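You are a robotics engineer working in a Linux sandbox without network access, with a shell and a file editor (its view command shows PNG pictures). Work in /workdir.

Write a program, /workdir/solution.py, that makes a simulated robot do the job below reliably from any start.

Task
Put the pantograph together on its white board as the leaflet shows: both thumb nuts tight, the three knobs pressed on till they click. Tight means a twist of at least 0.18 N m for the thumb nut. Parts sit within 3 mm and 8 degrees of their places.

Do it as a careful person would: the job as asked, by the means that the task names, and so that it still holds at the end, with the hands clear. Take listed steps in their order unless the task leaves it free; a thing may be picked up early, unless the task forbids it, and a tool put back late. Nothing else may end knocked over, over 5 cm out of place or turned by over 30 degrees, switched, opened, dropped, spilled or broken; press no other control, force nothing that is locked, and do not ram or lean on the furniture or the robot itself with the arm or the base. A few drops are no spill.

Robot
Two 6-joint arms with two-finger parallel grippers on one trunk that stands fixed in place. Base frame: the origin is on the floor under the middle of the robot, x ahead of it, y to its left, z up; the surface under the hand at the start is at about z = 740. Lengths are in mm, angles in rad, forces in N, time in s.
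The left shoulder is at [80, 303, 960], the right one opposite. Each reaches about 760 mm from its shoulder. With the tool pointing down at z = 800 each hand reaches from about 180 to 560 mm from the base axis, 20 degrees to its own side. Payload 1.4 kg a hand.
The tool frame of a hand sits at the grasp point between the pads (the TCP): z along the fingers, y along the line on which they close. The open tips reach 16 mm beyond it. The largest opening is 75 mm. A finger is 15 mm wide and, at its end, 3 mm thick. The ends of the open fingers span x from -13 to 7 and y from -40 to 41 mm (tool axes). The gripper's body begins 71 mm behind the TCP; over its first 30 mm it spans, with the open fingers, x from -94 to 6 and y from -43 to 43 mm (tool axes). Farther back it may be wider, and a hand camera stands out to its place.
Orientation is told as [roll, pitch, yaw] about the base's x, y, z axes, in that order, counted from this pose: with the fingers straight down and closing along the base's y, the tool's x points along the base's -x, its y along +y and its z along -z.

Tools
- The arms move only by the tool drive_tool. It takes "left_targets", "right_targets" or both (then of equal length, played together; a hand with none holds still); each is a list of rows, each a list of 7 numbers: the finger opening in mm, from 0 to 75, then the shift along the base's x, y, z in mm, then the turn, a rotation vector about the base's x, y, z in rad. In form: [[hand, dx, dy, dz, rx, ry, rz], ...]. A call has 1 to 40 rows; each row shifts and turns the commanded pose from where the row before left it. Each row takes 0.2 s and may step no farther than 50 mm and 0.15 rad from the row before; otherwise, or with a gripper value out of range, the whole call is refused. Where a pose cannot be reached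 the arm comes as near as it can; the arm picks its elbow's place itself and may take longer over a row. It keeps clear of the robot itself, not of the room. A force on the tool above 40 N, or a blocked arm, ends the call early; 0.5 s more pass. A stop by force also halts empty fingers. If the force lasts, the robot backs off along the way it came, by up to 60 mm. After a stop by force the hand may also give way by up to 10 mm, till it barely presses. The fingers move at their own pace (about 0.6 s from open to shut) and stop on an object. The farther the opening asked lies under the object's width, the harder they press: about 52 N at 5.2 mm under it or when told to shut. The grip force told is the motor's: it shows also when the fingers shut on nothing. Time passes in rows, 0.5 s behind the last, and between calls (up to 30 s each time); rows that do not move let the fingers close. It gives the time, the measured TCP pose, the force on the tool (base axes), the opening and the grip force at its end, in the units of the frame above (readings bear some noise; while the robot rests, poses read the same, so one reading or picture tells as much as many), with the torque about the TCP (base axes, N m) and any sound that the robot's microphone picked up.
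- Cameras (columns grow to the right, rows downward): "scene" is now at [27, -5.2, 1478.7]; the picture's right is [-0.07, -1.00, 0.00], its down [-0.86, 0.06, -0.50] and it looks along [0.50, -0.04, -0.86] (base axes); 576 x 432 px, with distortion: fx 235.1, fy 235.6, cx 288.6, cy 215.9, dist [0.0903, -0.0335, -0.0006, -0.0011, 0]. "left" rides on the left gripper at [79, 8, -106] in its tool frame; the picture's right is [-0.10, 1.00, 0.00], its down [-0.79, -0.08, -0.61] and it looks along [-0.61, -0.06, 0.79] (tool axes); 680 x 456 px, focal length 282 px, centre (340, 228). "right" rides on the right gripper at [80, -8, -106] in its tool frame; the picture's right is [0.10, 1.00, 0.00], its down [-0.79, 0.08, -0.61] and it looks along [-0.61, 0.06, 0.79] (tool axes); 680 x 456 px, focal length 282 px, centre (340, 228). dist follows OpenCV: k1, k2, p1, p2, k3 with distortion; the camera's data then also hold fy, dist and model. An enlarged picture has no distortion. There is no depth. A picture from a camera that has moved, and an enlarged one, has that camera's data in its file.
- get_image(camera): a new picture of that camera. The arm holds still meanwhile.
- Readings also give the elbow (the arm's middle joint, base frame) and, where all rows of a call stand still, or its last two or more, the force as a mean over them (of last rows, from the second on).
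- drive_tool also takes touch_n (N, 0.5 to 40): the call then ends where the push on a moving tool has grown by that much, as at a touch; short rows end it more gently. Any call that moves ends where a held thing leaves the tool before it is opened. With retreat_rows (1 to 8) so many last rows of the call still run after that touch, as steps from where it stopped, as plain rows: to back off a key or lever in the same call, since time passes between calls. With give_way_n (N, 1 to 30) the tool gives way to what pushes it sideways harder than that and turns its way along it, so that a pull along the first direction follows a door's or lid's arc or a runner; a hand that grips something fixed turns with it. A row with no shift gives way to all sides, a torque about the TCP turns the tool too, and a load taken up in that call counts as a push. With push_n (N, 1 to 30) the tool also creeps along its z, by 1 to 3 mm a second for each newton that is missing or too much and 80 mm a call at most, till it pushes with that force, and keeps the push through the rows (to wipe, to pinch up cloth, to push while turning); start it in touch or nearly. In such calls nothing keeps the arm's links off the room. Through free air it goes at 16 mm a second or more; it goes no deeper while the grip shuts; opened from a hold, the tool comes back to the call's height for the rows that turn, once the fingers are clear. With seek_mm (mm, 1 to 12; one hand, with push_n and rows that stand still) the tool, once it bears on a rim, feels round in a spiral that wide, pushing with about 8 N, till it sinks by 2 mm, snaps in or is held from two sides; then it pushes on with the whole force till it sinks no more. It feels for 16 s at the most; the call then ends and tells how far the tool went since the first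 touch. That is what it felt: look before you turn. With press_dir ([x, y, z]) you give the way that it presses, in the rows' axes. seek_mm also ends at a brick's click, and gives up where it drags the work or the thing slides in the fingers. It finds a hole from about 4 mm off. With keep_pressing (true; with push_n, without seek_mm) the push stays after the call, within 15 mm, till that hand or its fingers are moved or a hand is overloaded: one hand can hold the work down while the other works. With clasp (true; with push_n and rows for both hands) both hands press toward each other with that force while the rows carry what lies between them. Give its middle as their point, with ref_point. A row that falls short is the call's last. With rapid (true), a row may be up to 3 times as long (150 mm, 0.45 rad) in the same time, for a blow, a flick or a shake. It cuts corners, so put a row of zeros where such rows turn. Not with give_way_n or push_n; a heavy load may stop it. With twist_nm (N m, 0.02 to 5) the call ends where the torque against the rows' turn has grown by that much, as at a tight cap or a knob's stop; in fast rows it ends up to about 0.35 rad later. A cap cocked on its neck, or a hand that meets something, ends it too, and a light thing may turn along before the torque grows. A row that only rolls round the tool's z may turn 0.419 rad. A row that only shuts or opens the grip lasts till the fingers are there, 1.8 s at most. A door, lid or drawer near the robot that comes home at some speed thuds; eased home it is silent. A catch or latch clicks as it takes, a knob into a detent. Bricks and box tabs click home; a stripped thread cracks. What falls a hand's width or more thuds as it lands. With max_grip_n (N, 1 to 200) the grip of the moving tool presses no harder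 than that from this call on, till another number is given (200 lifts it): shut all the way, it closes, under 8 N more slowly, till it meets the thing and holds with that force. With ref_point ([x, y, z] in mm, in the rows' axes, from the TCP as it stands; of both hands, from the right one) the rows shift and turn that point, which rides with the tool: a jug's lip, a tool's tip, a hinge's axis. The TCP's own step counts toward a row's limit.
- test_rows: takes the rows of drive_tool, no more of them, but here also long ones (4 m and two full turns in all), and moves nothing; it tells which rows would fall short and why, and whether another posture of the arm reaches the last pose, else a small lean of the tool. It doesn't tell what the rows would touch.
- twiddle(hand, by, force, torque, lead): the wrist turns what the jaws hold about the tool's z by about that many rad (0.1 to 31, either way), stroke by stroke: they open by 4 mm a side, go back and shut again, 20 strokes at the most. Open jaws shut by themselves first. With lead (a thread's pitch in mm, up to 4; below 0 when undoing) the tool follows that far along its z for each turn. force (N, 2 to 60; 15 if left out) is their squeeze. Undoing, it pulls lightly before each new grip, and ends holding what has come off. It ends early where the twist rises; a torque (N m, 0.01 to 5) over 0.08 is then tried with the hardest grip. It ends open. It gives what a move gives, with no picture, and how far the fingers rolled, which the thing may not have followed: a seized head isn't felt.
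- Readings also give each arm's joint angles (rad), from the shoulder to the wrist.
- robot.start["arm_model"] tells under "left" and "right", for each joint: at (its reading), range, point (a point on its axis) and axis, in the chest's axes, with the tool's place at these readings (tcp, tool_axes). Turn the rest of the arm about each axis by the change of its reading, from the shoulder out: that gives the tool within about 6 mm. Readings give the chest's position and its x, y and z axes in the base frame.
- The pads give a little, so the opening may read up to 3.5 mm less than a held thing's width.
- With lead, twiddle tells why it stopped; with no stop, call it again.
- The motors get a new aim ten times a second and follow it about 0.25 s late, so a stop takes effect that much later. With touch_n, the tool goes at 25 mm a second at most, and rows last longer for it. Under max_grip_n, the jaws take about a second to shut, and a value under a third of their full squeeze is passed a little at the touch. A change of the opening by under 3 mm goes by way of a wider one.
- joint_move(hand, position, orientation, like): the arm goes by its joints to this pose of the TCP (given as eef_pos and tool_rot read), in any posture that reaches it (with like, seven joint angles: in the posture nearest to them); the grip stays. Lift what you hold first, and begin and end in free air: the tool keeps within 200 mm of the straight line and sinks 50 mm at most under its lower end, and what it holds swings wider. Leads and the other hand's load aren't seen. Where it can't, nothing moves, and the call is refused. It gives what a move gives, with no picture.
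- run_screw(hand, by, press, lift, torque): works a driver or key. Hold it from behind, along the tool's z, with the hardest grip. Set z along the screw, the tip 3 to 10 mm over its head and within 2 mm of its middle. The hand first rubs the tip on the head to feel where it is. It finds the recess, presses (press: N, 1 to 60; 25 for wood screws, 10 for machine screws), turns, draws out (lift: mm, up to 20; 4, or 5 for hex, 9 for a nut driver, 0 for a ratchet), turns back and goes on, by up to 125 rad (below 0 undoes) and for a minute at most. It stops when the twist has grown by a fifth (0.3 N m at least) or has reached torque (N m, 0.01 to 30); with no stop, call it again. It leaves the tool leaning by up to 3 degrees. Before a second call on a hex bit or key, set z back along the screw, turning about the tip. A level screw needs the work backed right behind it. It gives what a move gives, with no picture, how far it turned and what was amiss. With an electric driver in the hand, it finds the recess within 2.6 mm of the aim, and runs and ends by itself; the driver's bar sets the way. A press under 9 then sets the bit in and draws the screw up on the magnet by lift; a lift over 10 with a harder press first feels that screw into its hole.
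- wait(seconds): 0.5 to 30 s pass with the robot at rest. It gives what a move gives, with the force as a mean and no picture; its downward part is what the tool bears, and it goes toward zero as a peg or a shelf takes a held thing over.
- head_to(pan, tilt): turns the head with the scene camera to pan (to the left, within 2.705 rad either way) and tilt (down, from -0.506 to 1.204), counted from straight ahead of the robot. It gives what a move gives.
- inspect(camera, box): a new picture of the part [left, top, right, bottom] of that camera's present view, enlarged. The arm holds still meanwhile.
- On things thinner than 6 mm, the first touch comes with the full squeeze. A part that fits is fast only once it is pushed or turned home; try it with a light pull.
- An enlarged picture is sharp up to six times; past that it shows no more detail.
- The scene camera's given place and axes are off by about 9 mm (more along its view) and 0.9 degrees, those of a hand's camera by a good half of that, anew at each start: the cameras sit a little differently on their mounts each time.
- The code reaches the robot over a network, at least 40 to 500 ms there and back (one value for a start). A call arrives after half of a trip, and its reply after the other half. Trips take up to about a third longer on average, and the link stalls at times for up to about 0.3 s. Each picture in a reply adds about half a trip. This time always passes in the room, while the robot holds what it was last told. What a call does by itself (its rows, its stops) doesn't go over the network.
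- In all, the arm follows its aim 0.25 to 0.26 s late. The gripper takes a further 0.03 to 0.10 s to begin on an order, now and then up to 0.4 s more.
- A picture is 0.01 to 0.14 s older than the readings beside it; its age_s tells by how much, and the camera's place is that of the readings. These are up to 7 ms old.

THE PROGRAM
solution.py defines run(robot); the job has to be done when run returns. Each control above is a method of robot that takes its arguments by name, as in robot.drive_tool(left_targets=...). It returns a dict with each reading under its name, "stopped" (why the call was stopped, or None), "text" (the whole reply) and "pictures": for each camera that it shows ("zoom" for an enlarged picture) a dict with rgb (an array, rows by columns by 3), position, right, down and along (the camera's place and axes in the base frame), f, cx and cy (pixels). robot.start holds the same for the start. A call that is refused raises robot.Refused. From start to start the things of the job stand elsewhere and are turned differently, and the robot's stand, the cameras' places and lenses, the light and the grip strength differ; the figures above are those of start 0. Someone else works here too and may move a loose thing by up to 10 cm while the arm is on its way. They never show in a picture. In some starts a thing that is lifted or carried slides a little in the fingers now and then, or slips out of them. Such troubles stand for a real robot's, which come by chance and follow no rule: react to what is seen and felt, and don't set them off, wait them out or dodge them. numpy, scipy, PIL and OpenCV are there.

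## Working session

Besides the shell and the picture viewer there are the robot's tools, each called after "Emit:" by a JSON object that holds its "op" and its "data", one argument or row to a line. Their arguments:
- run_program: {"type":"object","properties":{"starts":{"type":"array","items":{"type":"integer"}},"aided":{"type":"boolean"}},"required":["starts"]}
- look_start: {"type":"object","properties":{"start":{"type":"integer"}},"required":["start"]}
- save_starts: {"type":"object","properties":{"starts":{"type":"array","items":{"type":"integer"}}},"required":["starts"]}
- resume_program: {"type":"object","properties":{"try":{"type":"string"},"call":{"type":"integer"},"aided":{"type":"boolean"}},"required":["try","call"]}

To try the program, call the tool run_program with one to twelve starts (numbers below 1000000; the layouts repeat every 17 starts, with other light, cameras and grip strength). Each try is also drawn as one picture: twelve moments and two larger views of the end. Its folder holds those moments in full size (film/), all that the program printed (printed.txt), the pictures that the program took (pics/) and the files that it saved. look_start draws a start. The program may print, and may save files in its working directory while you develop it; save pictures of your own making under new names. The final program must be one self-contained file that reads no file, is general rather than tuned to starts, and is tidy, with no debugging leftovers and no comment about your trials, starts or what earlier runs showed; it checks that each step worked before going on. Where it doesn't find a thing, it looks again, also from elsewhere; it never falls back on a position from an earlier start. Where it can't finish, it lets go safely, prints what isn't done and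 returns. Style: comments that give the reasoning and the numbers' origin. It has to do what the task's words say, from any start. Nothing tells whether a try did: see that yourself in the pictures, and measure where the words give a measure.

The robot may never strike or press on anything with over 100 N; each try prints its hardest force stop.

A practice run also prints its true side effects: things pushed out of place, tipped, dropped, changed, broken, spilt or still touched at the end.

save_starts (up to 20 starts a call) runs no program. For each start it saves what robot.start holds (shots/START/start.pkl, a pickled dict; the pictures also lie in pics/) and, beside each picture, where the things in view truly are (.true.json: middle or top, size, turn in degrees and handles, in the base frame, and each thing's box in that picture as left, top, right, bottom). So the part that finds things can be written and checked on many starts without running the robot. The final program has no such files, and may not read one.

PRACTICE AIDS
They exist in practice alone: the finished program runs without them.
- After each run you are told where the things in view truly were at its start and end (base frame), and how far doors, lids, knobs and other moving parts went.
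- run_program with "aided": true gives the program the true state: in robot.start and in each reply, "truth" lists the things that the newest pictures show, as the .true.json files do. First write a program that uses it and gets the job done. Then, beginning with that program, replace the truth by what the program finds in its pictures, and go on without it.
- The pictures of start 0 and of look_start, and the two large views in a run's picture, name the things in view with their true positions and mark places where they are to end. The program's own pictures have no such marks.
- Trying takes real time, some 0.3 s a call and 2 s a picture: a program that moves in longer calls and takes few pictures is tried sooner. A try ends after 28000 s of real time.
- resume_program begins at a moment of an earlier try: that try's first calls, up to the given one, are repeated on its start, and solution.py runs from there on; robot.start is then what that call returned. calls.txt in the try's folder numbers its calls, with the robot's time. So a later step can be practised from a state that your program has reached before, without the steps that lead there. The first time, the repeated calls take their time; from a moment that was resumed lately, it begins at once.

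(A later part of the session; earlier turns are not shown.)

Emit:
{"op": "run_program", "data": {
  "starts": [140,141,142,143,144,145,146,147,148,149,150,151]
}}

```text
start 140: the program ran to its end; ended at 1870 s after 993 calls; force stops 0; side effects: none; picture: runs/032_start140/film.png
truly, at the start (base frame, mm): threaded foot middle [272.0, -313.0, 765.0], turned -37.0 degrees; threaded foot middle [407.0, -263.0, 765.0], turned 84.0 degrees; pivot foot middle [378.0, -344.0, 765.0], turned 143.0 degrees; pivot foot middle [544.0, -304.0, 765.0], turned -143.0 degrees; long bar middle [482.0, 261.0, 756.0], turned -2.0 degrees; short bar middle [484.0, 313.0, 756.0], turned -2.0 degrees; long bar middle [486.0, 365.0, 756.0], turned -2.0 degrees; short bar middle [488.0, 417.0, 756.0], turned -2.0 degrees; lead holder middle [429.0, -439.0, 782.0], turned -110.0 degrees; ring weight middle [575.0, -416.0, 745.0], turned -102.0 degrees; thumb nut middle [647.0, -278.0, 748.0], turned 121.0 degrees; thumb nut middle [316.0, -369.0, 748.0], turned 105.0 degrees; pivot knob middle [548.0, -362.0, 749.0], turned 133.0 degrees; pivot knob middle [354.0, -483.0, 749.0], turned 169.0 degrees; anchor knob middle [351.0, -274.0, 749.0], turned -174.0 degrees; bar rest middle [485.0, 339.0, 746.0], turned -92.0 degrees
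truly, at the end (base frame, mm): threaded foot middle [403.0, -88.0, 779.0], turned 88.0 degrees; threaded foot middle [403.0, 68.0, 779.0], turned 87.0 degrees; pivot foot middle [497.0, -10.0, 779.0], turned -90.0 degrees; long bar middle [403.0, 68.0, 779.0], turned -39.0 degrees; short bar middle [356.0, -49.0, 778.0], turned -40.0 degrees; long bar middle [403.0, -87.0, 787.0], turned 39.0 degrees; short bar middle [356.0, 29.0, 788.0], turned 39.0 degrees; ring weight middle [308.0, -165.0, 817.0], turned -68.0 degrees; thumb nut middle [403.0, 68.0, 800.0], turned 93.0 degrees; thumb nut middle [403.0, -88.0, 800.0], turned 145.0 degrees; pivot knob middle [497.0, -10.0, 801.0], turned 175.0 degrees; pivot knob middle [309.0, -10.0, 801.0], turned -108.0 degrees; anchor knob middle [309.0, 145.0, 792.0], turned -124.0 degrees; brass collar middle [317.0, 670.0, 744.0], turned 63.0 degrees; top handle middle [427.0, 660.0, 773.0], turned 90.0 degrees; holder block middle [429.0, -439.0, 762.0], turned -110.0 degrees
The pantograph is put together.

start 141: the program ran to its end; ended at 1678 s after 1067 calls; force stops 0; side effects: none; picture: runs/032_start141/film.png
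truly, at the start (base frame, mm): threaded foot middle [355.0, -338.0, 765.0], turned -62.0 degrees; pivot foot middle [680.0, -234.0, 765.0], turned -5.0 degrees; pivot foot middle [442.0, -297.0, 765.0], turned 150.0 degrees; long bar middle [506.0, 344.0, 756.0], turned 26.0 degrees; short bar middle [484.0, 391.0, 756.0], turned 26.0 degrees; long bar middle [461.0, 438.0, 756.0], turned 26.0 degrees; short bar middle [439.0, 485.0, 756.0], turned 26.0 degrees; lead holder middle [623.0, -367.0, 782.0], turned -64.0 degrees; ring weight middle [411.0, -232.0, 745.0], turned 131.0 degrees; thumb nut middle [305.0, -206.0, 748.0], turned 161.0 degrees; pivot knob middle [305.0, -377.0, 749.0], turned -144.0 degrees; pivot knob middle [541.0, -195.0, 749.0], turned -33.0 degrees; anchor knob middle [398.0, -293.0, 749.0], turned -179.0 degrees; bar rest middle [472.0, 414.0, 746.0], turned -64.0 degrees; brass collar middle [367.0, 720.0, 744.0], turned 63.0 degrees; top handle middle [477.0, 710.0, 773.0], turned 90.0 degrees
truly, at the end (base frame, mm): threaded foot middle [453.0, 118.0, 779.0], turned -3.0 degrees; pivot foot middle [547.0, 40.0, 779.0], turned 0.0 degrees; long bar middle [453.0, 117.0, 779.0], turned -39.0 degrees; short bar middle [405.0, 1.0, 778.0], turned -39.0 degrees; long bar middle [453.0, -38.0, 787.0], turned 40.0 degrees; short bar middle [405.0, 79.0, 788.0], turned 39.0 degrees; lead holder middle [360.0, -116.0, 789.0], turned -31.0 degrees; ring weight middle [360.0, -115.0, 817.0], turned 149.0 degrees; thumb nut middle [453.0, -38.0, 800.0], turned 136.0 degrees; thumb nut middle [453.0, 117.0, 800.0], turned 164.0 degrees; pivot knob middle [358.0, 40.0, 801.0], turned -38.0 degrees; pivot knob middle [547.0, 40.0, 801.0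], turned -11.0 degrees; anchor knob middle [359.0, 195.0, 792.0], turned -121.0 degrees; brass collar middle [367.0, 720.0, 744.0], turned 63.0 degrees; top handle middle [477.0, 710.0, 773.0], turned 90.0 degrees; bar rest middle [472.0, 414.0, 746.0], turned -64.0 degrees
The pantograph is put together.

start 142: the program ran to its end; ended at 1434 s after 987 calls; force stops 0; side effects: none; picture: runs/032_start142/film.png
truly, at the start (base frame, mm): threaded foot middle [452.0, -191.0, 765.0], turned 106.0 degrees; threaded foot middle [482.0, -376.0, 765.0], turned -147.0 degrees; pivot foot middle [570.0, -304.0, 765.0], turned 67.0 degrees; pivot foot middle [306.0, -272.0, 765.0], turned -72.0 degrees; long bar middle [399.0, 342.0, 756.0], turned -17.0 degrees; short bar middle [415.0, 392.0, 756.0], turned -17.0 degrees; long bar middle [430.0, 441.0, 756.0], turned -17.0 degrees; short bar middle [445.0, 491.0, 756.0], turned -17.0 degrees; lead holder middle [647.0, -298.0, 782.0], turned -120.0 degrees; ring weight middle [481.0, -330.0, 745.0], turned 103.0 degrees; thumb nut middle [546.0, -223.0, 748.0], turned 175.0 degrees; thumb nut middle [390.0, -291.0, 748.0], turned -76.0 degrees; pivot knob middle [406.0, -345.0, 749.0], turned -40.0 degrees; pivot knob middle [501.0, -446.0, 749.0], turned 105.0 degrees; anchor knob middle [650.0, -362.0, 749.0], turned -23.0 degrees; bar rest middle [422.0, 416.0, 746.0], turned -107.0 degrees
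truly, at the end (base frame, mm): threaded foot middle [453.0, 118.0, 779.0], turned 178.0 degrees; pivot foot middle [547.0, 40.0, 779.0], turned 90.0 degrees; long bar middle [453.0, 117.0, 779.0], turned -39.0 degrees; short bar middle [406.0, 1.0, 778.0], turned -39.0 degrees; long bar middle [453.0, -37.0, 787.0], turned -141.0 degrees; short bar middle [406.0, 79.0, 788.0], turned 39.0 degrees; ring weight middle [359.0, -115.0, 817.0], turned 135.0 degrees; thumb nut middle [453.0, 118.0, 800.0], turned -180.0 degrees; thumb nut middle [453.0, -38.0, 800.0], turned -87.0 degrees; pivot knob middle [547.0, 40.0, 801.0], turned 14.0 degrees; pivot knob middle [359.0, 40.0, 801.0], turned 169.0 degrees; anchor knob middle [359.0, 195.0, 792.0], turned 63.0 degrees; bar rest middle [422.0, 416.0, 746.0], turned -107.0 degrees; brass collar middle [367.0, 720.0, 744.0], turned 63.0 degrees; top handle middle [477.0, 710.0, 773.0], turned 90.0 degrees; short spacer middle [417.0, 800.0, 744.0], turned -73.0 degrees
The pantograph is put together.

start 143: the program ran to its end; ended at 1698 s after 1123 calls; force stops 0; side effects: none; picture: runs/032_start143/film.png
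truly, at the start (base frame, mm): threaded foot middle [528.0, -73.0, 765.0], turned 18.0 degrees; threaded foot middle [229.0, -279.0, 765.0], turned 154.0 degrees; pivot foot middle [500.0, -257.0, 765.0], turned -134.0 degrees; pivot foot middle [343.0, -326.0, 765.0], turned 73.0 degrees; long bar middle [350.0, 411.0, 756.0], turned -11.0 degrees; short bar middle [359.0, 462.0, 756.0], turned -11.0 degrees; long bar middle [369.0, 513.0, 756.0], turned -11.0 degrees; short bar middle [379.0, 564.0, 756.0], turned -11.0 degrees; lead holder middle [422.0, -268.0, 782.0], turned -104.0 degrees; ring weight middle [343.0, -91.0, 745.0], turned -156.0 degrees; thumb nut middle [528.0, -23.0, 748.0], turned -130.0 degrees; thumb nut middle [236.0, -114.0, 748.0], turned -145.0 degrees; pivot knob middle [331.0, -172.0, 749.0], turned 42.0 degrees; pivot knob middle [577.0, -44.0, 749.0], turned 34.0 degrees; anchor knob middle [420.0, -162.0, 749.0], turned -112.0 degrees; bar rest middle [364.0, 487.0, 746.0], turned -101.0 degrees
truly, at the end (base frame, mm): threaded foot middle [353.0, 63.0, 779.0], turned 178.0 degrees; long bar middle [353.0, 217.0, 779.0], turned -39.0 degrees; short bar middle [306.0, 101.0, 778.0], turned -39.0 degrees; long bar middle [353.0, 63.0, 787.0], turned 40.0 degrees; short bar middle [306.0, 179.0, 788.0], turned 39.0 degrees; lead holder middle [260.0, -15.0, 789.0], turned -60.0 degrees; ring weight middle [260.0, -16.0, 817.0], turned -159.0 degrees; thumb nut middle [353.0, 218.0, 800.0], turned -144.0 degrees; thumb nut middle [353.0, 63.0, 800.0], turned -119.0 degrees; pivot knob middle [259.0, 140.0, 801.0], turned 79.0 degrees; pivot knob middle [448.0, 140.0, 801.0], turned 49.0 degrees; anchor knob middle [259.0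, 295.0, 792.0], turned -160.0 degrees; bar rest middle [364.0, 487.0, 746.0], turned -101.0 degrees; holder block middle [421.0, -268.0, 762.0], turned -104.0 degrees
Trouble: the thumb nut has slipped out of the fingers.
Trouble: the ring weight has slipped out of the fingers.
The pantograph is put together.

start 144: the program ran to its end; ended at 1616 s after 1021 calls; force stops 0; side effects: none; picture: runs/032_start144/film.png
truly, at the start (base frame, mm): threaded foot middle [292.0, -314.0, 765.0], turned -78.0 degrees; threaded foot middle [249.0, -352.0, 765.0], turned -24.0 degrees; pivot foot middle [550.0, -389.0, 765.0], turned 179.0 degrees; pivot foot middle [347.0, -321.0, 765.0], turned 17.0 degrees; long bar middle [348.0, 235.0, 756.0], turned 3.0 degrees; short bar middle [346.0, 287.0, 756.0], turned 3.0 degrees; long bar middle [343.0, 339.0, 756.0], turned 3.0 degrees; short bar middle [340.0, 391.0, 756.0], turned 3.0 degrees; lead holder middle [469.0, -348.0, 782.0], turned -60.0 degrees; ring weight middle [212.0, -541.0, 745.0], turned -20.0 degrees; thumb nut middle [282.0, -457.0, 748.0], turned 6.0 degrees; thumb nut middle [606.0, -319.0, 748.0], turned 24.0 degrees; pivot knob middle [430.0, -427.0, 749.0], turned 141.0 degrees; anchor knob middle [391.0, -521.0, 749.0], turned -89.0 degrees; bar rest middle [344.0, 313.0, 746.0], turned -87.0 degrees; holder block middle [469.0, -348.0, 762.0], turned -60.0 degrees
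truly, at the end (base frame, mm): threaded foot middle [353.0, 18.0, 779.0], turned -92.0 degrees; threaded foot middle [353.0, -137.0, 779.0], turned 88.0 degrees; pivot foot middle [259.0, -60.0, 779.0], turned -90.0 degrees; long bar middle [353.0, 18.0, 779.0], turned -39.0 degrees; short bar middle [305.0, -98.0, 778.0], turned -39.0 degrees; long bar middle [353.0, -137.0, 787.0], turned -141.0 degrees; short bar middle [306.0, -21.0, 788.0], turned 39.0 degrees; ring weight middle [259.0, -216.0, 817.0], turned 68.0 degrees; thumb nut middle [353.0, -137.0, 800.0], turned 69.0 degrees; thumb nut middle [353.0, 18.0, 800.0], turned 49.0 degrees; pivot knob middle [447.0, -60.0, 801.0], turned -174.0 degrees; pivot knob middle [259.0, -60.0, 801.0], turned 65.0 degrees; anchor knob middle [259.0, 95.0, 792.0], turned -13.0 degrees; brass collar middle [267.0, 620.0, 744.0], turned 63.0 degrees; top handle middle [377.0, 610.0, 773.0], turned 90.0 degrees; short spacer middle [317.0, 700.0, 744.0], turned -73.0 degrees
The pantograph is put together.

start 145: the program ran to its end; ended at 2002 s after 1121 calls; force stops 0; side effects: none; picture: runs/032_start145/film.png
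truly, at the start (base frame, mm): threaded foot middle [298.0, -447.0, 765.0], turned 175.0 degrees; threaded foot middle [309.0, -250.0, 765.0], turned 49.0 degrees; pivot foot middle [357.0, -445.0, 765.0], turned -103.0 degrees; pivot foot middle [199.0, -239.0, 765.0], turned -4.0 degrees; long bar middle [323.0, 262.0, 756.0], turned -19.0 degrees; short bar middle [340.0, 311.0, 756.0], turned -19.0 degrees; long bar middle [357.0, 361.0, 756.0], turned -19.0 degrees; short bar middle [374.0, 410.0, 756.0], turned -19.0 degrees; lead holder middle [325.0, -340.0, 782.0], turned -89.0 degrees; ring weight middle [402.0, -378.0, 745.0], turned 31.0 degrees; thumb nut middle [598.0, -238.0, 748.0], turned 135.0 degrees; thumb nut middle [489.0, -365.0, 748.0], turned -47.0 degrees; pivot knob middle [403.0, -267.0, 749.0], turned -105.0 degrees; pivot knob middle [205.0, -354.0, 749.0], turned 12.0 degrees; anchor knob middle [516.0, -188.0, 749.0], turned 76.0 degrees; bar rest middle [348.0, 336.0, 746.0], turned -109.0 degrees
truly, at the end (base frame, mm): threaded foot middle [353.0, -87.0, 779.0], turned -92.0 degrees; pivot foot middle [259.0, -10.0, 779.0], turned 0.0 degrees; long bar middle [353.0, 68.0, 779.0], turned -39.0 degrees; short bar middle [306.0, -49.0, 778.0], turned -39.0 degrees; long bar middle [354.0, -87.0, 787.0], turned -140.0 degrees; short bar middle [306.0, 29.0, 788.0], turned 39.0 degrees; lead holder middle [260.0, -166.0, 789.0], turned -30.0 degrees; ring weight middle [260.0, -166.0, 817.0], turned 96.0 degrees; thumb nut middle [353.0, 68.0, 800.0], turned 140.0 degrees; thumb nut middle [353.0, -87.0, 800.0], turned -41.0 degrees; pivot knob middle [447.0, -10.0, 801.0], turned -79.0 degrees; pivot knob middle [259.0,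 -10.0, 801.0], turned 81.0 degrees; anchor knob middle [259.0, 145.0, 792.0], turned 127.0 degrees; brass collar middle [267.0, 670.0, 744.0], turned 63.0 degrees; top handle middle [377.0, 660.0, 773.0], turned 90.0 degrees; holder block middle [324.0, -340.0, 762.0], turned -88.0 degrees
The pantograph is put together.

start 146: the program ran to its end; ended at 1522 s after 1045 calls; force stops 0; side effects: none; picture: runs/032_start146/film.png
truly, at the start (base frame, mm): threaded foot middle [431.0, -217.0, 765.0], turned -162.0 degrees; threaded foot middle [403.0, -339.0, 765.0], turned -21.0 degrees; pivot foot middle [570.0, -330.0, 765.0], turned 51.0 degrees; pivot foot middle [465.0, -277.0, 765.0], turned -81.0 degrees; long bar middle [484.0, 333.0, 756.0], turned -3.0 degrees; short bar middle [487.0, 385.0, 756.0], turned -3.0 degrees; long bar middle [489.0, 437.0, 756.0], turned -3.0 degrees; short bar middle [492.0, 489.0, 756.0], turned -3.0 degrees; lead holder middle [527.0, -387.0, 782.0], turned -85.0 degrees; ring weight middle [716.0, -314.0, 745.0], turned -47.0 degrees; thumb nut middle [563.0, -221.0, 748.0], turned 87.0 degrees; thumb nut middle [352.0, -366.0, 748.0], turned 145.0 degrees; pivot knob middle [644.0, -145.0, 749.0], turned -12.0 degrees; pivot knob middle [702.0, -366.0, 749.0], turned -175.0 degrees; anchor knob middle [504.0, -207.0, 749.0], turned -27.0 degrees; pantograph board middle [447.0, 40.0, 767.0], turned -90.0 degrees
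truly, at the end (base frame, mm): threaded foot middle [453.0, 118.0, 779.0], turned -93.0 degrees; threaded foot middle [453.0, -37.0, 779.0], turned -2.0 degrees; pivot foot middle [359.0, 40.0, 779.0], turned 90.0 degrees; pivot foot middle [548.0, 40.0, 779.0], turned -90.0 degrees; long bar middle [453.0, 117.0, 779.0], turned -39.0 degrees; short bar middle [406.0, 1.0, 778.0], turned -39.0 degrees; long bar middle [453.0, -37.0, 787.0], turned -141.0 degrees; short bar middle [406.0, 79.0, 788.0], turned 39.0 degrees; ring weight middle [359.0, -116.0, 817.0], turned -16.0 degrees; thumb nut middle [453.0, 118.0, 800.0], turned 93.0 degrees; thumb nut middle [453.0, -38.0, 800.0], turned 150.0 degrees; pivot knob middle [548.0, 40.0, 801.0], turned 8.0 degrees; pivot knob middle [359.0, 40.0, 801.0], turned -105.0 degrees; anchor knob middle [359.0, 195.0, 792.0], turned 17.0 degrees; brass collar middle [367.0, 720.0, 744.0], turned 63.0 degrees; bar rest middle [488.0, 411.0, 746.0], turned -93.0 degrees
The pantograph is put together.

start 147: the program ran to its end; ended at 1915 s after 1098 calls; force stops 0; side effects: none; picture: runs/032_start147/film.png
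truly, at the start (base frame, mm): threaded foot middle [188.0, -237.0, 765.0], turned -99.0 degrees; pivot foot middle [279.0, -290.0, 765.0], turned 109.0 degrees; pivot foot middle [283.0, -353.0, 765.0], turned -109.0 degrees; long bar middle [375.0, 385.0, 756.0], turned 14.0 degrees; short bar middle [362.0, 436.0, 756.0], turned 14.0 degrees; long bar middle [350.0, 487.0, 756.0], turned 14.0 degrees; short bar middle [338.0, 537.0, 756.0], turned 14.0 degrees; lead holder middle [403.0, -230.0, 782.0], turned -114.0 degrees; ring weight middle [523.0, -113.0, 745.0], turned -136.0 degrees; thumb nut middle [345.0, -156.0, 748.0], turned -37.0 degrees; thumb nut middle [473.0, -316.0, 748.0], turned 85.0 degrees; pivot knob middle [405.0, -168.0, 749.0], turned 179.0 degrees; pivot knob middle [534.0, -263.0, 749.0], turned -45.0 degrees; anchor knob middle [420.0, -300.0, 749.0], turned 85.0 degrees; bar rest middle [356.0, 461.0, 746.0], turned -76.0 degrees; holder block middle [403.0, -230.0, 762.0], turned -114.0 degrees
truly, at the end (base frame, mm): threaded foot middle [353.0, 168.0, 779.0], turned -2.0 degrees; pivot foot middle [447.0, 90.0, 779.0], turned 90.0 degrees; long bar middle [353.0, 167.0, 779.0], turned -39.0 degrees; short bar middle [306.0, 51.0, 778.0], turned -39.0 degrees; long bar middle [353.0, 13.0, 787.0], turned 39.0 degrees; short bar middle [305.0, 129.0, 788.0], turned 39.0 degrees; ring weight middle [258.0, -65.0, 817.0], turned -121.0 degrees; thumb nut middle [353.0, 168.0, 800.0], turned -38.0 degrees; thumb nut middle [353.0, 12.0, 800.0], turned 100.0 degrees; pivot knob middle [447.0, 90.0, 801.0], turned 167.0 degrees; pivot knob middle [258.0, 90.0, 801.0], turned -9.0 degrees; anchor knob middle [259.0, 245.0,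 792.0], turned 162.0 degrees; bar rest middle [356.0, 461.0, 746.0], turned -76.0 degrees; brass collar middle [267.0, 770.0, 744.0], turned 63.0 degrees; top handle middle [377.0, 760.0, 773.0], turned 90.0 degrees; short spacer middle [317.0, 850.0, 744.0], turned -73.0 degrees
The pantograph is put together.

start 148: the program ran to its end; ended at 1739 s after 1087 calls; force stops 0; side effects: none; picture: runs/032_start148/film.png
truly, at the start (base frame, mm): threaded foot middle [322.0, -232.0, 765.0], turned -176.0 degrees; threaded foot middle [404.0, -215.0, 765.0], turned -87.0 degrees; pivot foot middle [503.0, -212.0, 765.0], turned -124.0 degrees; pivot foot middle [407.0, -259.0, 765.0], turned -105.0 degrees; long bar middle [335.0, 313.0, 756.0], turned -21.0 degrees; short bar middle [354.0, 361.0, 756.0], turned -21.0 degrees; long bar middle [372.0, 410.0, 756.0], turned -21.0 degrees; short bar middle [390.0, 459.0, 756.0], turned -21.0 degrees; lead holder middle [412.0, -351.0, 782.0], turned -120.0 degrees; ring weight middle [422.0, -417.0, 745.0], turned 100.0 degrees; thumb nut middle [227.0, -409.0, 748.0], turned 41.0 degrees; thumb nut middle [348.0, -406.0, 748.0], turned 70.0 degrees; pivot knob middle [281.0, -235.0, 749.0], turned -59.0 degrees; pivot knob middle [204.0, -252.0, 749.0], turned -124.0 degrees; anchor knob middle [242.0, -349.0, 749.0], turned -41.0 degrees; bar rest middle [363.0, 386.0, 746.0], turned -111.0 degrees
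truly, at the end (base frame, mm): threaded foot middle [353.0, 118.0, 779.0], turned -92.0 degrees; pivot foot middle [447.0, 40.0, 779.0], turned -90.0 degrees; long bar middle [353.0, 117.0, 779.0], turned -39.0 degrees; short bar middle [306.0, 1.0, 778.0], turned -39.0 degrees; long bar middle [353.0, -37.0, 787.0], turned 39.0 degrees; short bar middle [306.0, 79.0, 788.0], turned 39.0 degrees; ring weight middle [259.0, -115.0, 817.0], turned -178.0 degrees; thumb nut middle [353.0, -38.0, 800.0], turned -6.0 degrees; thumb nut middle [353.0, 118.0, 800.0], turned 112.0 degrees; pivot knob middle [447.0, 40.0, 801.0], turned -82.0 degrees; pivot knob middle [259.0, 40.0, 801.0], turned -112.0 degrees; anchor knob middle [259.0, 195.0, 792.0], turned 146.0 degrees; brass collar middle [267.0, 720.0, 744.0], turned 63.0 degrees; top handle middle [377.0, 710.0, 773.0], turned 90.0 degrees; bar rest middle [363.0, 386.0, 746.0], turned -111.0 degrees; holder block middle [412.0, -350.0, 762.0], turned -120.0 degrees
The pantograph is put together.

start 149: the program ran to its end; ended at 1654 s after 1108 calls; force stops 0; side effects: none; picture: runs/032_start149/film.png
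truly, at the start (base frame, mm): threaded foot middle [345.0, -332.0, 765.0], turned -10.0 degrees; threaded foot middle [569.0, -324.0, 765.0], turned 62.0 degrees; pivot foot middle [306.0, -233.0, 765.0], turned -138.0 degrees; pivot foot middle [260.0, -240.0, 765.0], turned 80.0 degrees; long bar middle [396.0, 332.0, 756.0], turned 5.0 degrees; short bar middle [391.0, 384.0, 756.0], turned 5.0 degrees; long bar middle [387.0, 436.0, 756.0], turned 5.0 degrees; short bar middle [382.0, 487.0, 756.0], turned 5.0 degrees; lead holder middle [441.0, -281.0, 782.0], turned -62.0 degrees; ring weight middle [498.0, -423.0, 745.0], turned -100.0 degrees; thumb nut middle [645.0, -318.0, 748.0], turned 155.0 degrees; thumb nut middle [255.0, -409.0, 748.0], turned -132.0 degrees; pivot knob middle [512.0, -260.0, 749.0], turned -130.0 degrees; pivot knob middle [386.0, -240.0, 749.0], turned 1.0 degrees; anchor knob middle [254.0, -309.0, 749.0], turned -165.0 degrees; bar rest middle [389.0, 410.0, 746.0], turned -85.0 degrees
truly, at the end (base frame, mm): threaded foot middle [403.0, 118.0, 779.0], turned 87.0 degrees; pivot foot middle [497.0, 40.0, 779.0], turned -180.0 degrees; long bar middle [403.0, 118.0, 779.0], turned -39.0 degrees; short bar middle [356.0, 1.0, 778.0], turned -40.0 degrees; long bar middle [403.0, -38.0, 787.0], turned 40.0 degrees; short bar middle [355.0, 79.0, 788.0], turned 39.0 degrees; ring weight middle [310.0, -116.0, 817.0], turned -41.0 degrees; thumb nut middle [403.0, 118.0, 800.0], turned 171.0 degrees; thumb nut middle [403.0, -38.0, 800.0], turned -61.0 degrees; pivot knob middle [309.0, 40.0, 801.0], turned -76.0 degrees; pivot knob middle [497.0, 40.0, 801.0], turned 32.0 degrees; anchor knob middle [309.0, 195.0, 792.0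], turned -6.0 degrees; brass collar middle [317.0, 720.0, 744.0], turned 63.0 degrees; bar rest middle [389.0, 410.0, 746.0], turned -85.0 degrees; top handle middle [427.0, 710.0, 773.0], turned 90.0 degrees; short spacer middle [367.0, 800.0, 744.0], turned -73.0 degrees
The pantograph is put together.

start 150: the program ran to its end; ended at 1911 s after 1053 calls; force stops 0; side effects: none; picture: runs/032_start150/film.png
truly, at the start (base frame, mm): threaded foot middle [364.0, -477.0, 765.0], turned 25.0 degrees; threaded foot middle [253.0, -502.0, 765.0], turned 130.0 degrees; pivot foot middle [246.0, -316.0, 765.0], turned 107.0 degrees; pivot foot middle [197.0, -448.0, 765.0], turned -5.0 degrees; long bar middle [381.0, 243.0, 756.0], turned 11.0 degrees; short bar middle [371.0, 294.0, 756.0], turned 11.0 degrees; long bar middle [362.0, 345.0, 756.0], turned 11.0 degrees; short bar middle [352.0, 396.0, 756.0], turned 11.0 degrees; lead holder middle [436.0, -419.0, 782.0], turned -84.0 degrees; ring weight middle [553.0, -284.0, 745.0], turned 82.0 degrees; thumb nut middle [199.0, -378.0, 748.0], turned 65.0 degrees; thumb nut middle [508.0, -459.0, 748.0], turned -53.0 degrees; pivot knob middle [511.0, -159.0, 749.0], turned -172.0 degrees; pivot knob middle [313.0, -320.0, 749.0], turned -21.0 degrees; anchor knob middle [476.0, -327.0, 749.0], turned 106.0 degrees; pantograph board middle [347.0, -60.0, 767.0], turned -90.0 degrees
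truly, at the end (base frame, mm): threaded foot middle [353.0, 18.0, 779.0], turned 87.0 degrees; threaded foot middle [353.0, -137.0, 779.0], turned -92.0 degrees; pivot foot middle [447.0, -60.0, 779.0], turned -180.0 degrees; long bar middle [354.0, 18.0, 779.0], turned -39.0 degrees; short bar middle [306.0, -99.0, 778.0], turned -39.0 degrees; long bar middle [353.0, -137.0, 787.0], turned 39.0 degrees; short bar middle [306.0, -21.0, 788.0], turned 39.0 degrees; ring weight middle [260.0, -215.0, 817.0], turned 146.0 degrees; thumb nut middle [353.0, 18.0, 800.0], turned 87.0 degrees; thumb nut middle [353.0, -138.0, 800.0], turned -38.0 degrees; pivot knob middle [447.0, -60.0, 801.0], turned -161.0 degrees; pivot knob middle [259.0, -60.0, 801.0], turned 77.0 degrees; anchor knob middle [259.0, 95.0, 792.0], turned 173.0 degrees; brass collar middle [267.0, 620.0, 744.0], turned 63.0 degrees; top handle middle [377.0, 610.0, 773.0], turned 90.0 degrees; short spacer middle [317.0, 700.0, 744.0], turned -73.0 degrees
Trouble: the threaded foot has slipped out of the fingers.
The pantograph is put together.

start 151: the program ran to its end; ended at 2047 s after 1096 calls; force stops 0; side effects: none; picture: runs/032_start151/film.png
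truly, at the start (base frame, mm): threaded foot middle [548.0, -305.0, 765.0], turned 171.0 degrees; threaded foot middle [309.0, -301.0, 765.0], turned -138.0 degrees; pivot foot middle [468.0, -340.0, 765.0], turned -135.0 degrees; pivot foot middle [286.0, -425.0, 765.0], turned -78.0 degrees; long bar middle [503.0, 306.0, 756.0], turned -13.0 degrees; short bar middle [515.0, 357.0, 756.0], turned -13.0 degrees; long bar middle [527.0, 407.0, 756.0], turned -13.0 degrees; short bar middle [539.0, 458.0, 756.0], turned -13.0 degrees; lead holder middle [459.0, -268.0, 782.0], turned -75.0 degrees; ring weight middle [251.0, -217.0, 745.0], turned 75.0 degrees; thumb nut middle [450.0, -434.0, 748.0], turned 40.0 degrees; thumb nut middle [276.0, -353.0, 748.0], turned -2.0 degrees; pivot knob middle [367.0, -301.0, 749.0], turned 162.0 degrees; pivot knob middle [379.0, -194.0, 749.0], turned 32.0 degrees; anchor knob middle [561.0, -222.0, 749.0], turned 89.0 degrees; holder block middle [459.0, -268.0, 762.0], turned -75.0 degrees
truly, at the end (base frame, mm): threaded foot middle [403.0, 118.0, 779.0], turned -3.0 degrees; pivot foot middle [497.0, 40.0, 779.0], turned -90.0 degrees; long bar middle [403.0, 117.0, 779.0], turned -39.0 degrees; short bar middle [355.0, 1.0, 778.0], turned -39.0 degrees; long bar middle [403.0, -38.0, 787.0], turned 40.0 degrees; short bar middle [356.0, 79.0, 788.0], turned 39.0 degrees; ring weight middle [310.0, -116.0, 817.0], turned 63.0 degrees; thumb nut middle [403.0, -38.0, 800.0], turned 63.0 degrees; thumb nut middle [403.0, 118.0, 800.0], turned 84.0 degrees; pivot knob middle [309.0, 40.0, 801.0], turned -143.0 degrees; pivot knob middle [497.0, 40.0, 801.0], turned 53.0 degrees; anchor knob middle [309.0, 195.0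, 792.0], turned 146.0 degrees; brass collar middle [317.0, 720.0, 744.0], turned 63.0 degrees; top handle middle [427.0, 710.0, 773.0], turned 90.0 degrees; bar rest middle [521.0, 382.0, 746.0], turned -103.0 degrees; holder block middle [458.0, -268.0, 762.0], turned -75.0 degrees
Trouble: the ring weight is not where it was.
The pantograph is put together.
```

View /workdir/runs/032_start143/film.png

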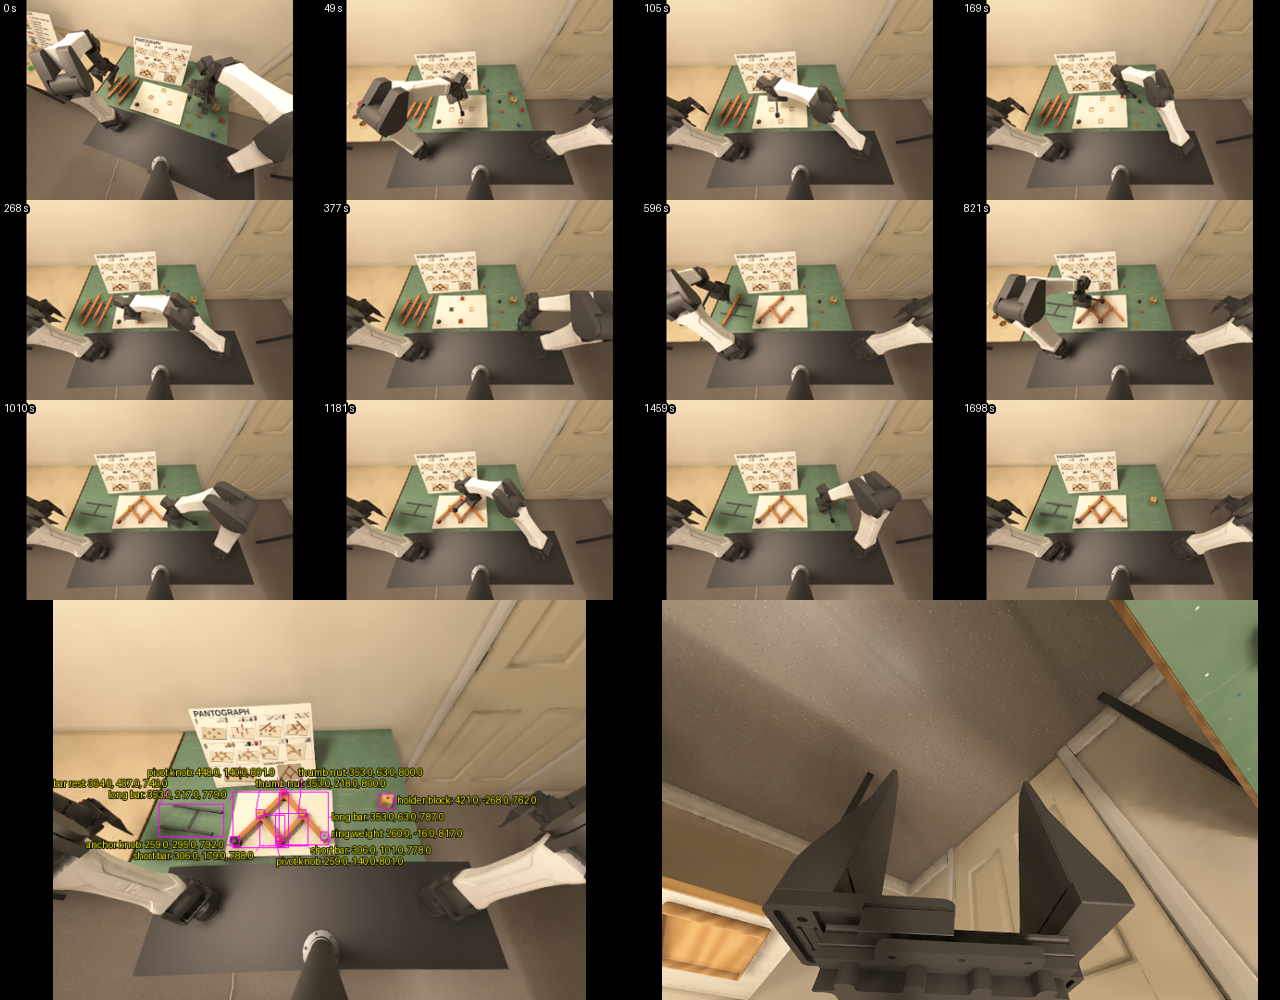

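```bash
cd /workdir/runs/032_start143; ls . film | head -40; ls pics | tail -8; cat printed.txt
```

```text
.:
calls.txt
film
film.png
pics
printed.txt
solution.py

film:
00_0s.png
01_49s.png
02_105s.png
03_169s.png
04_268s.png
05_377s.png
06_596s.png
07_821s.png
08_1010s.png
09_1181s.png
10_1459s.png
11_1698s.png
996_zoom.json
996_zoom.png
997_zoom.json
997_zoom.png
998_zoom.json
998_zoom.png
999_zoom.json
999_zoom.png
Trouble: the thumb nut has slipped out of the fingers.
Trouble: the ring weight has slipped out of the fingers.
The pantograph is put together.
```

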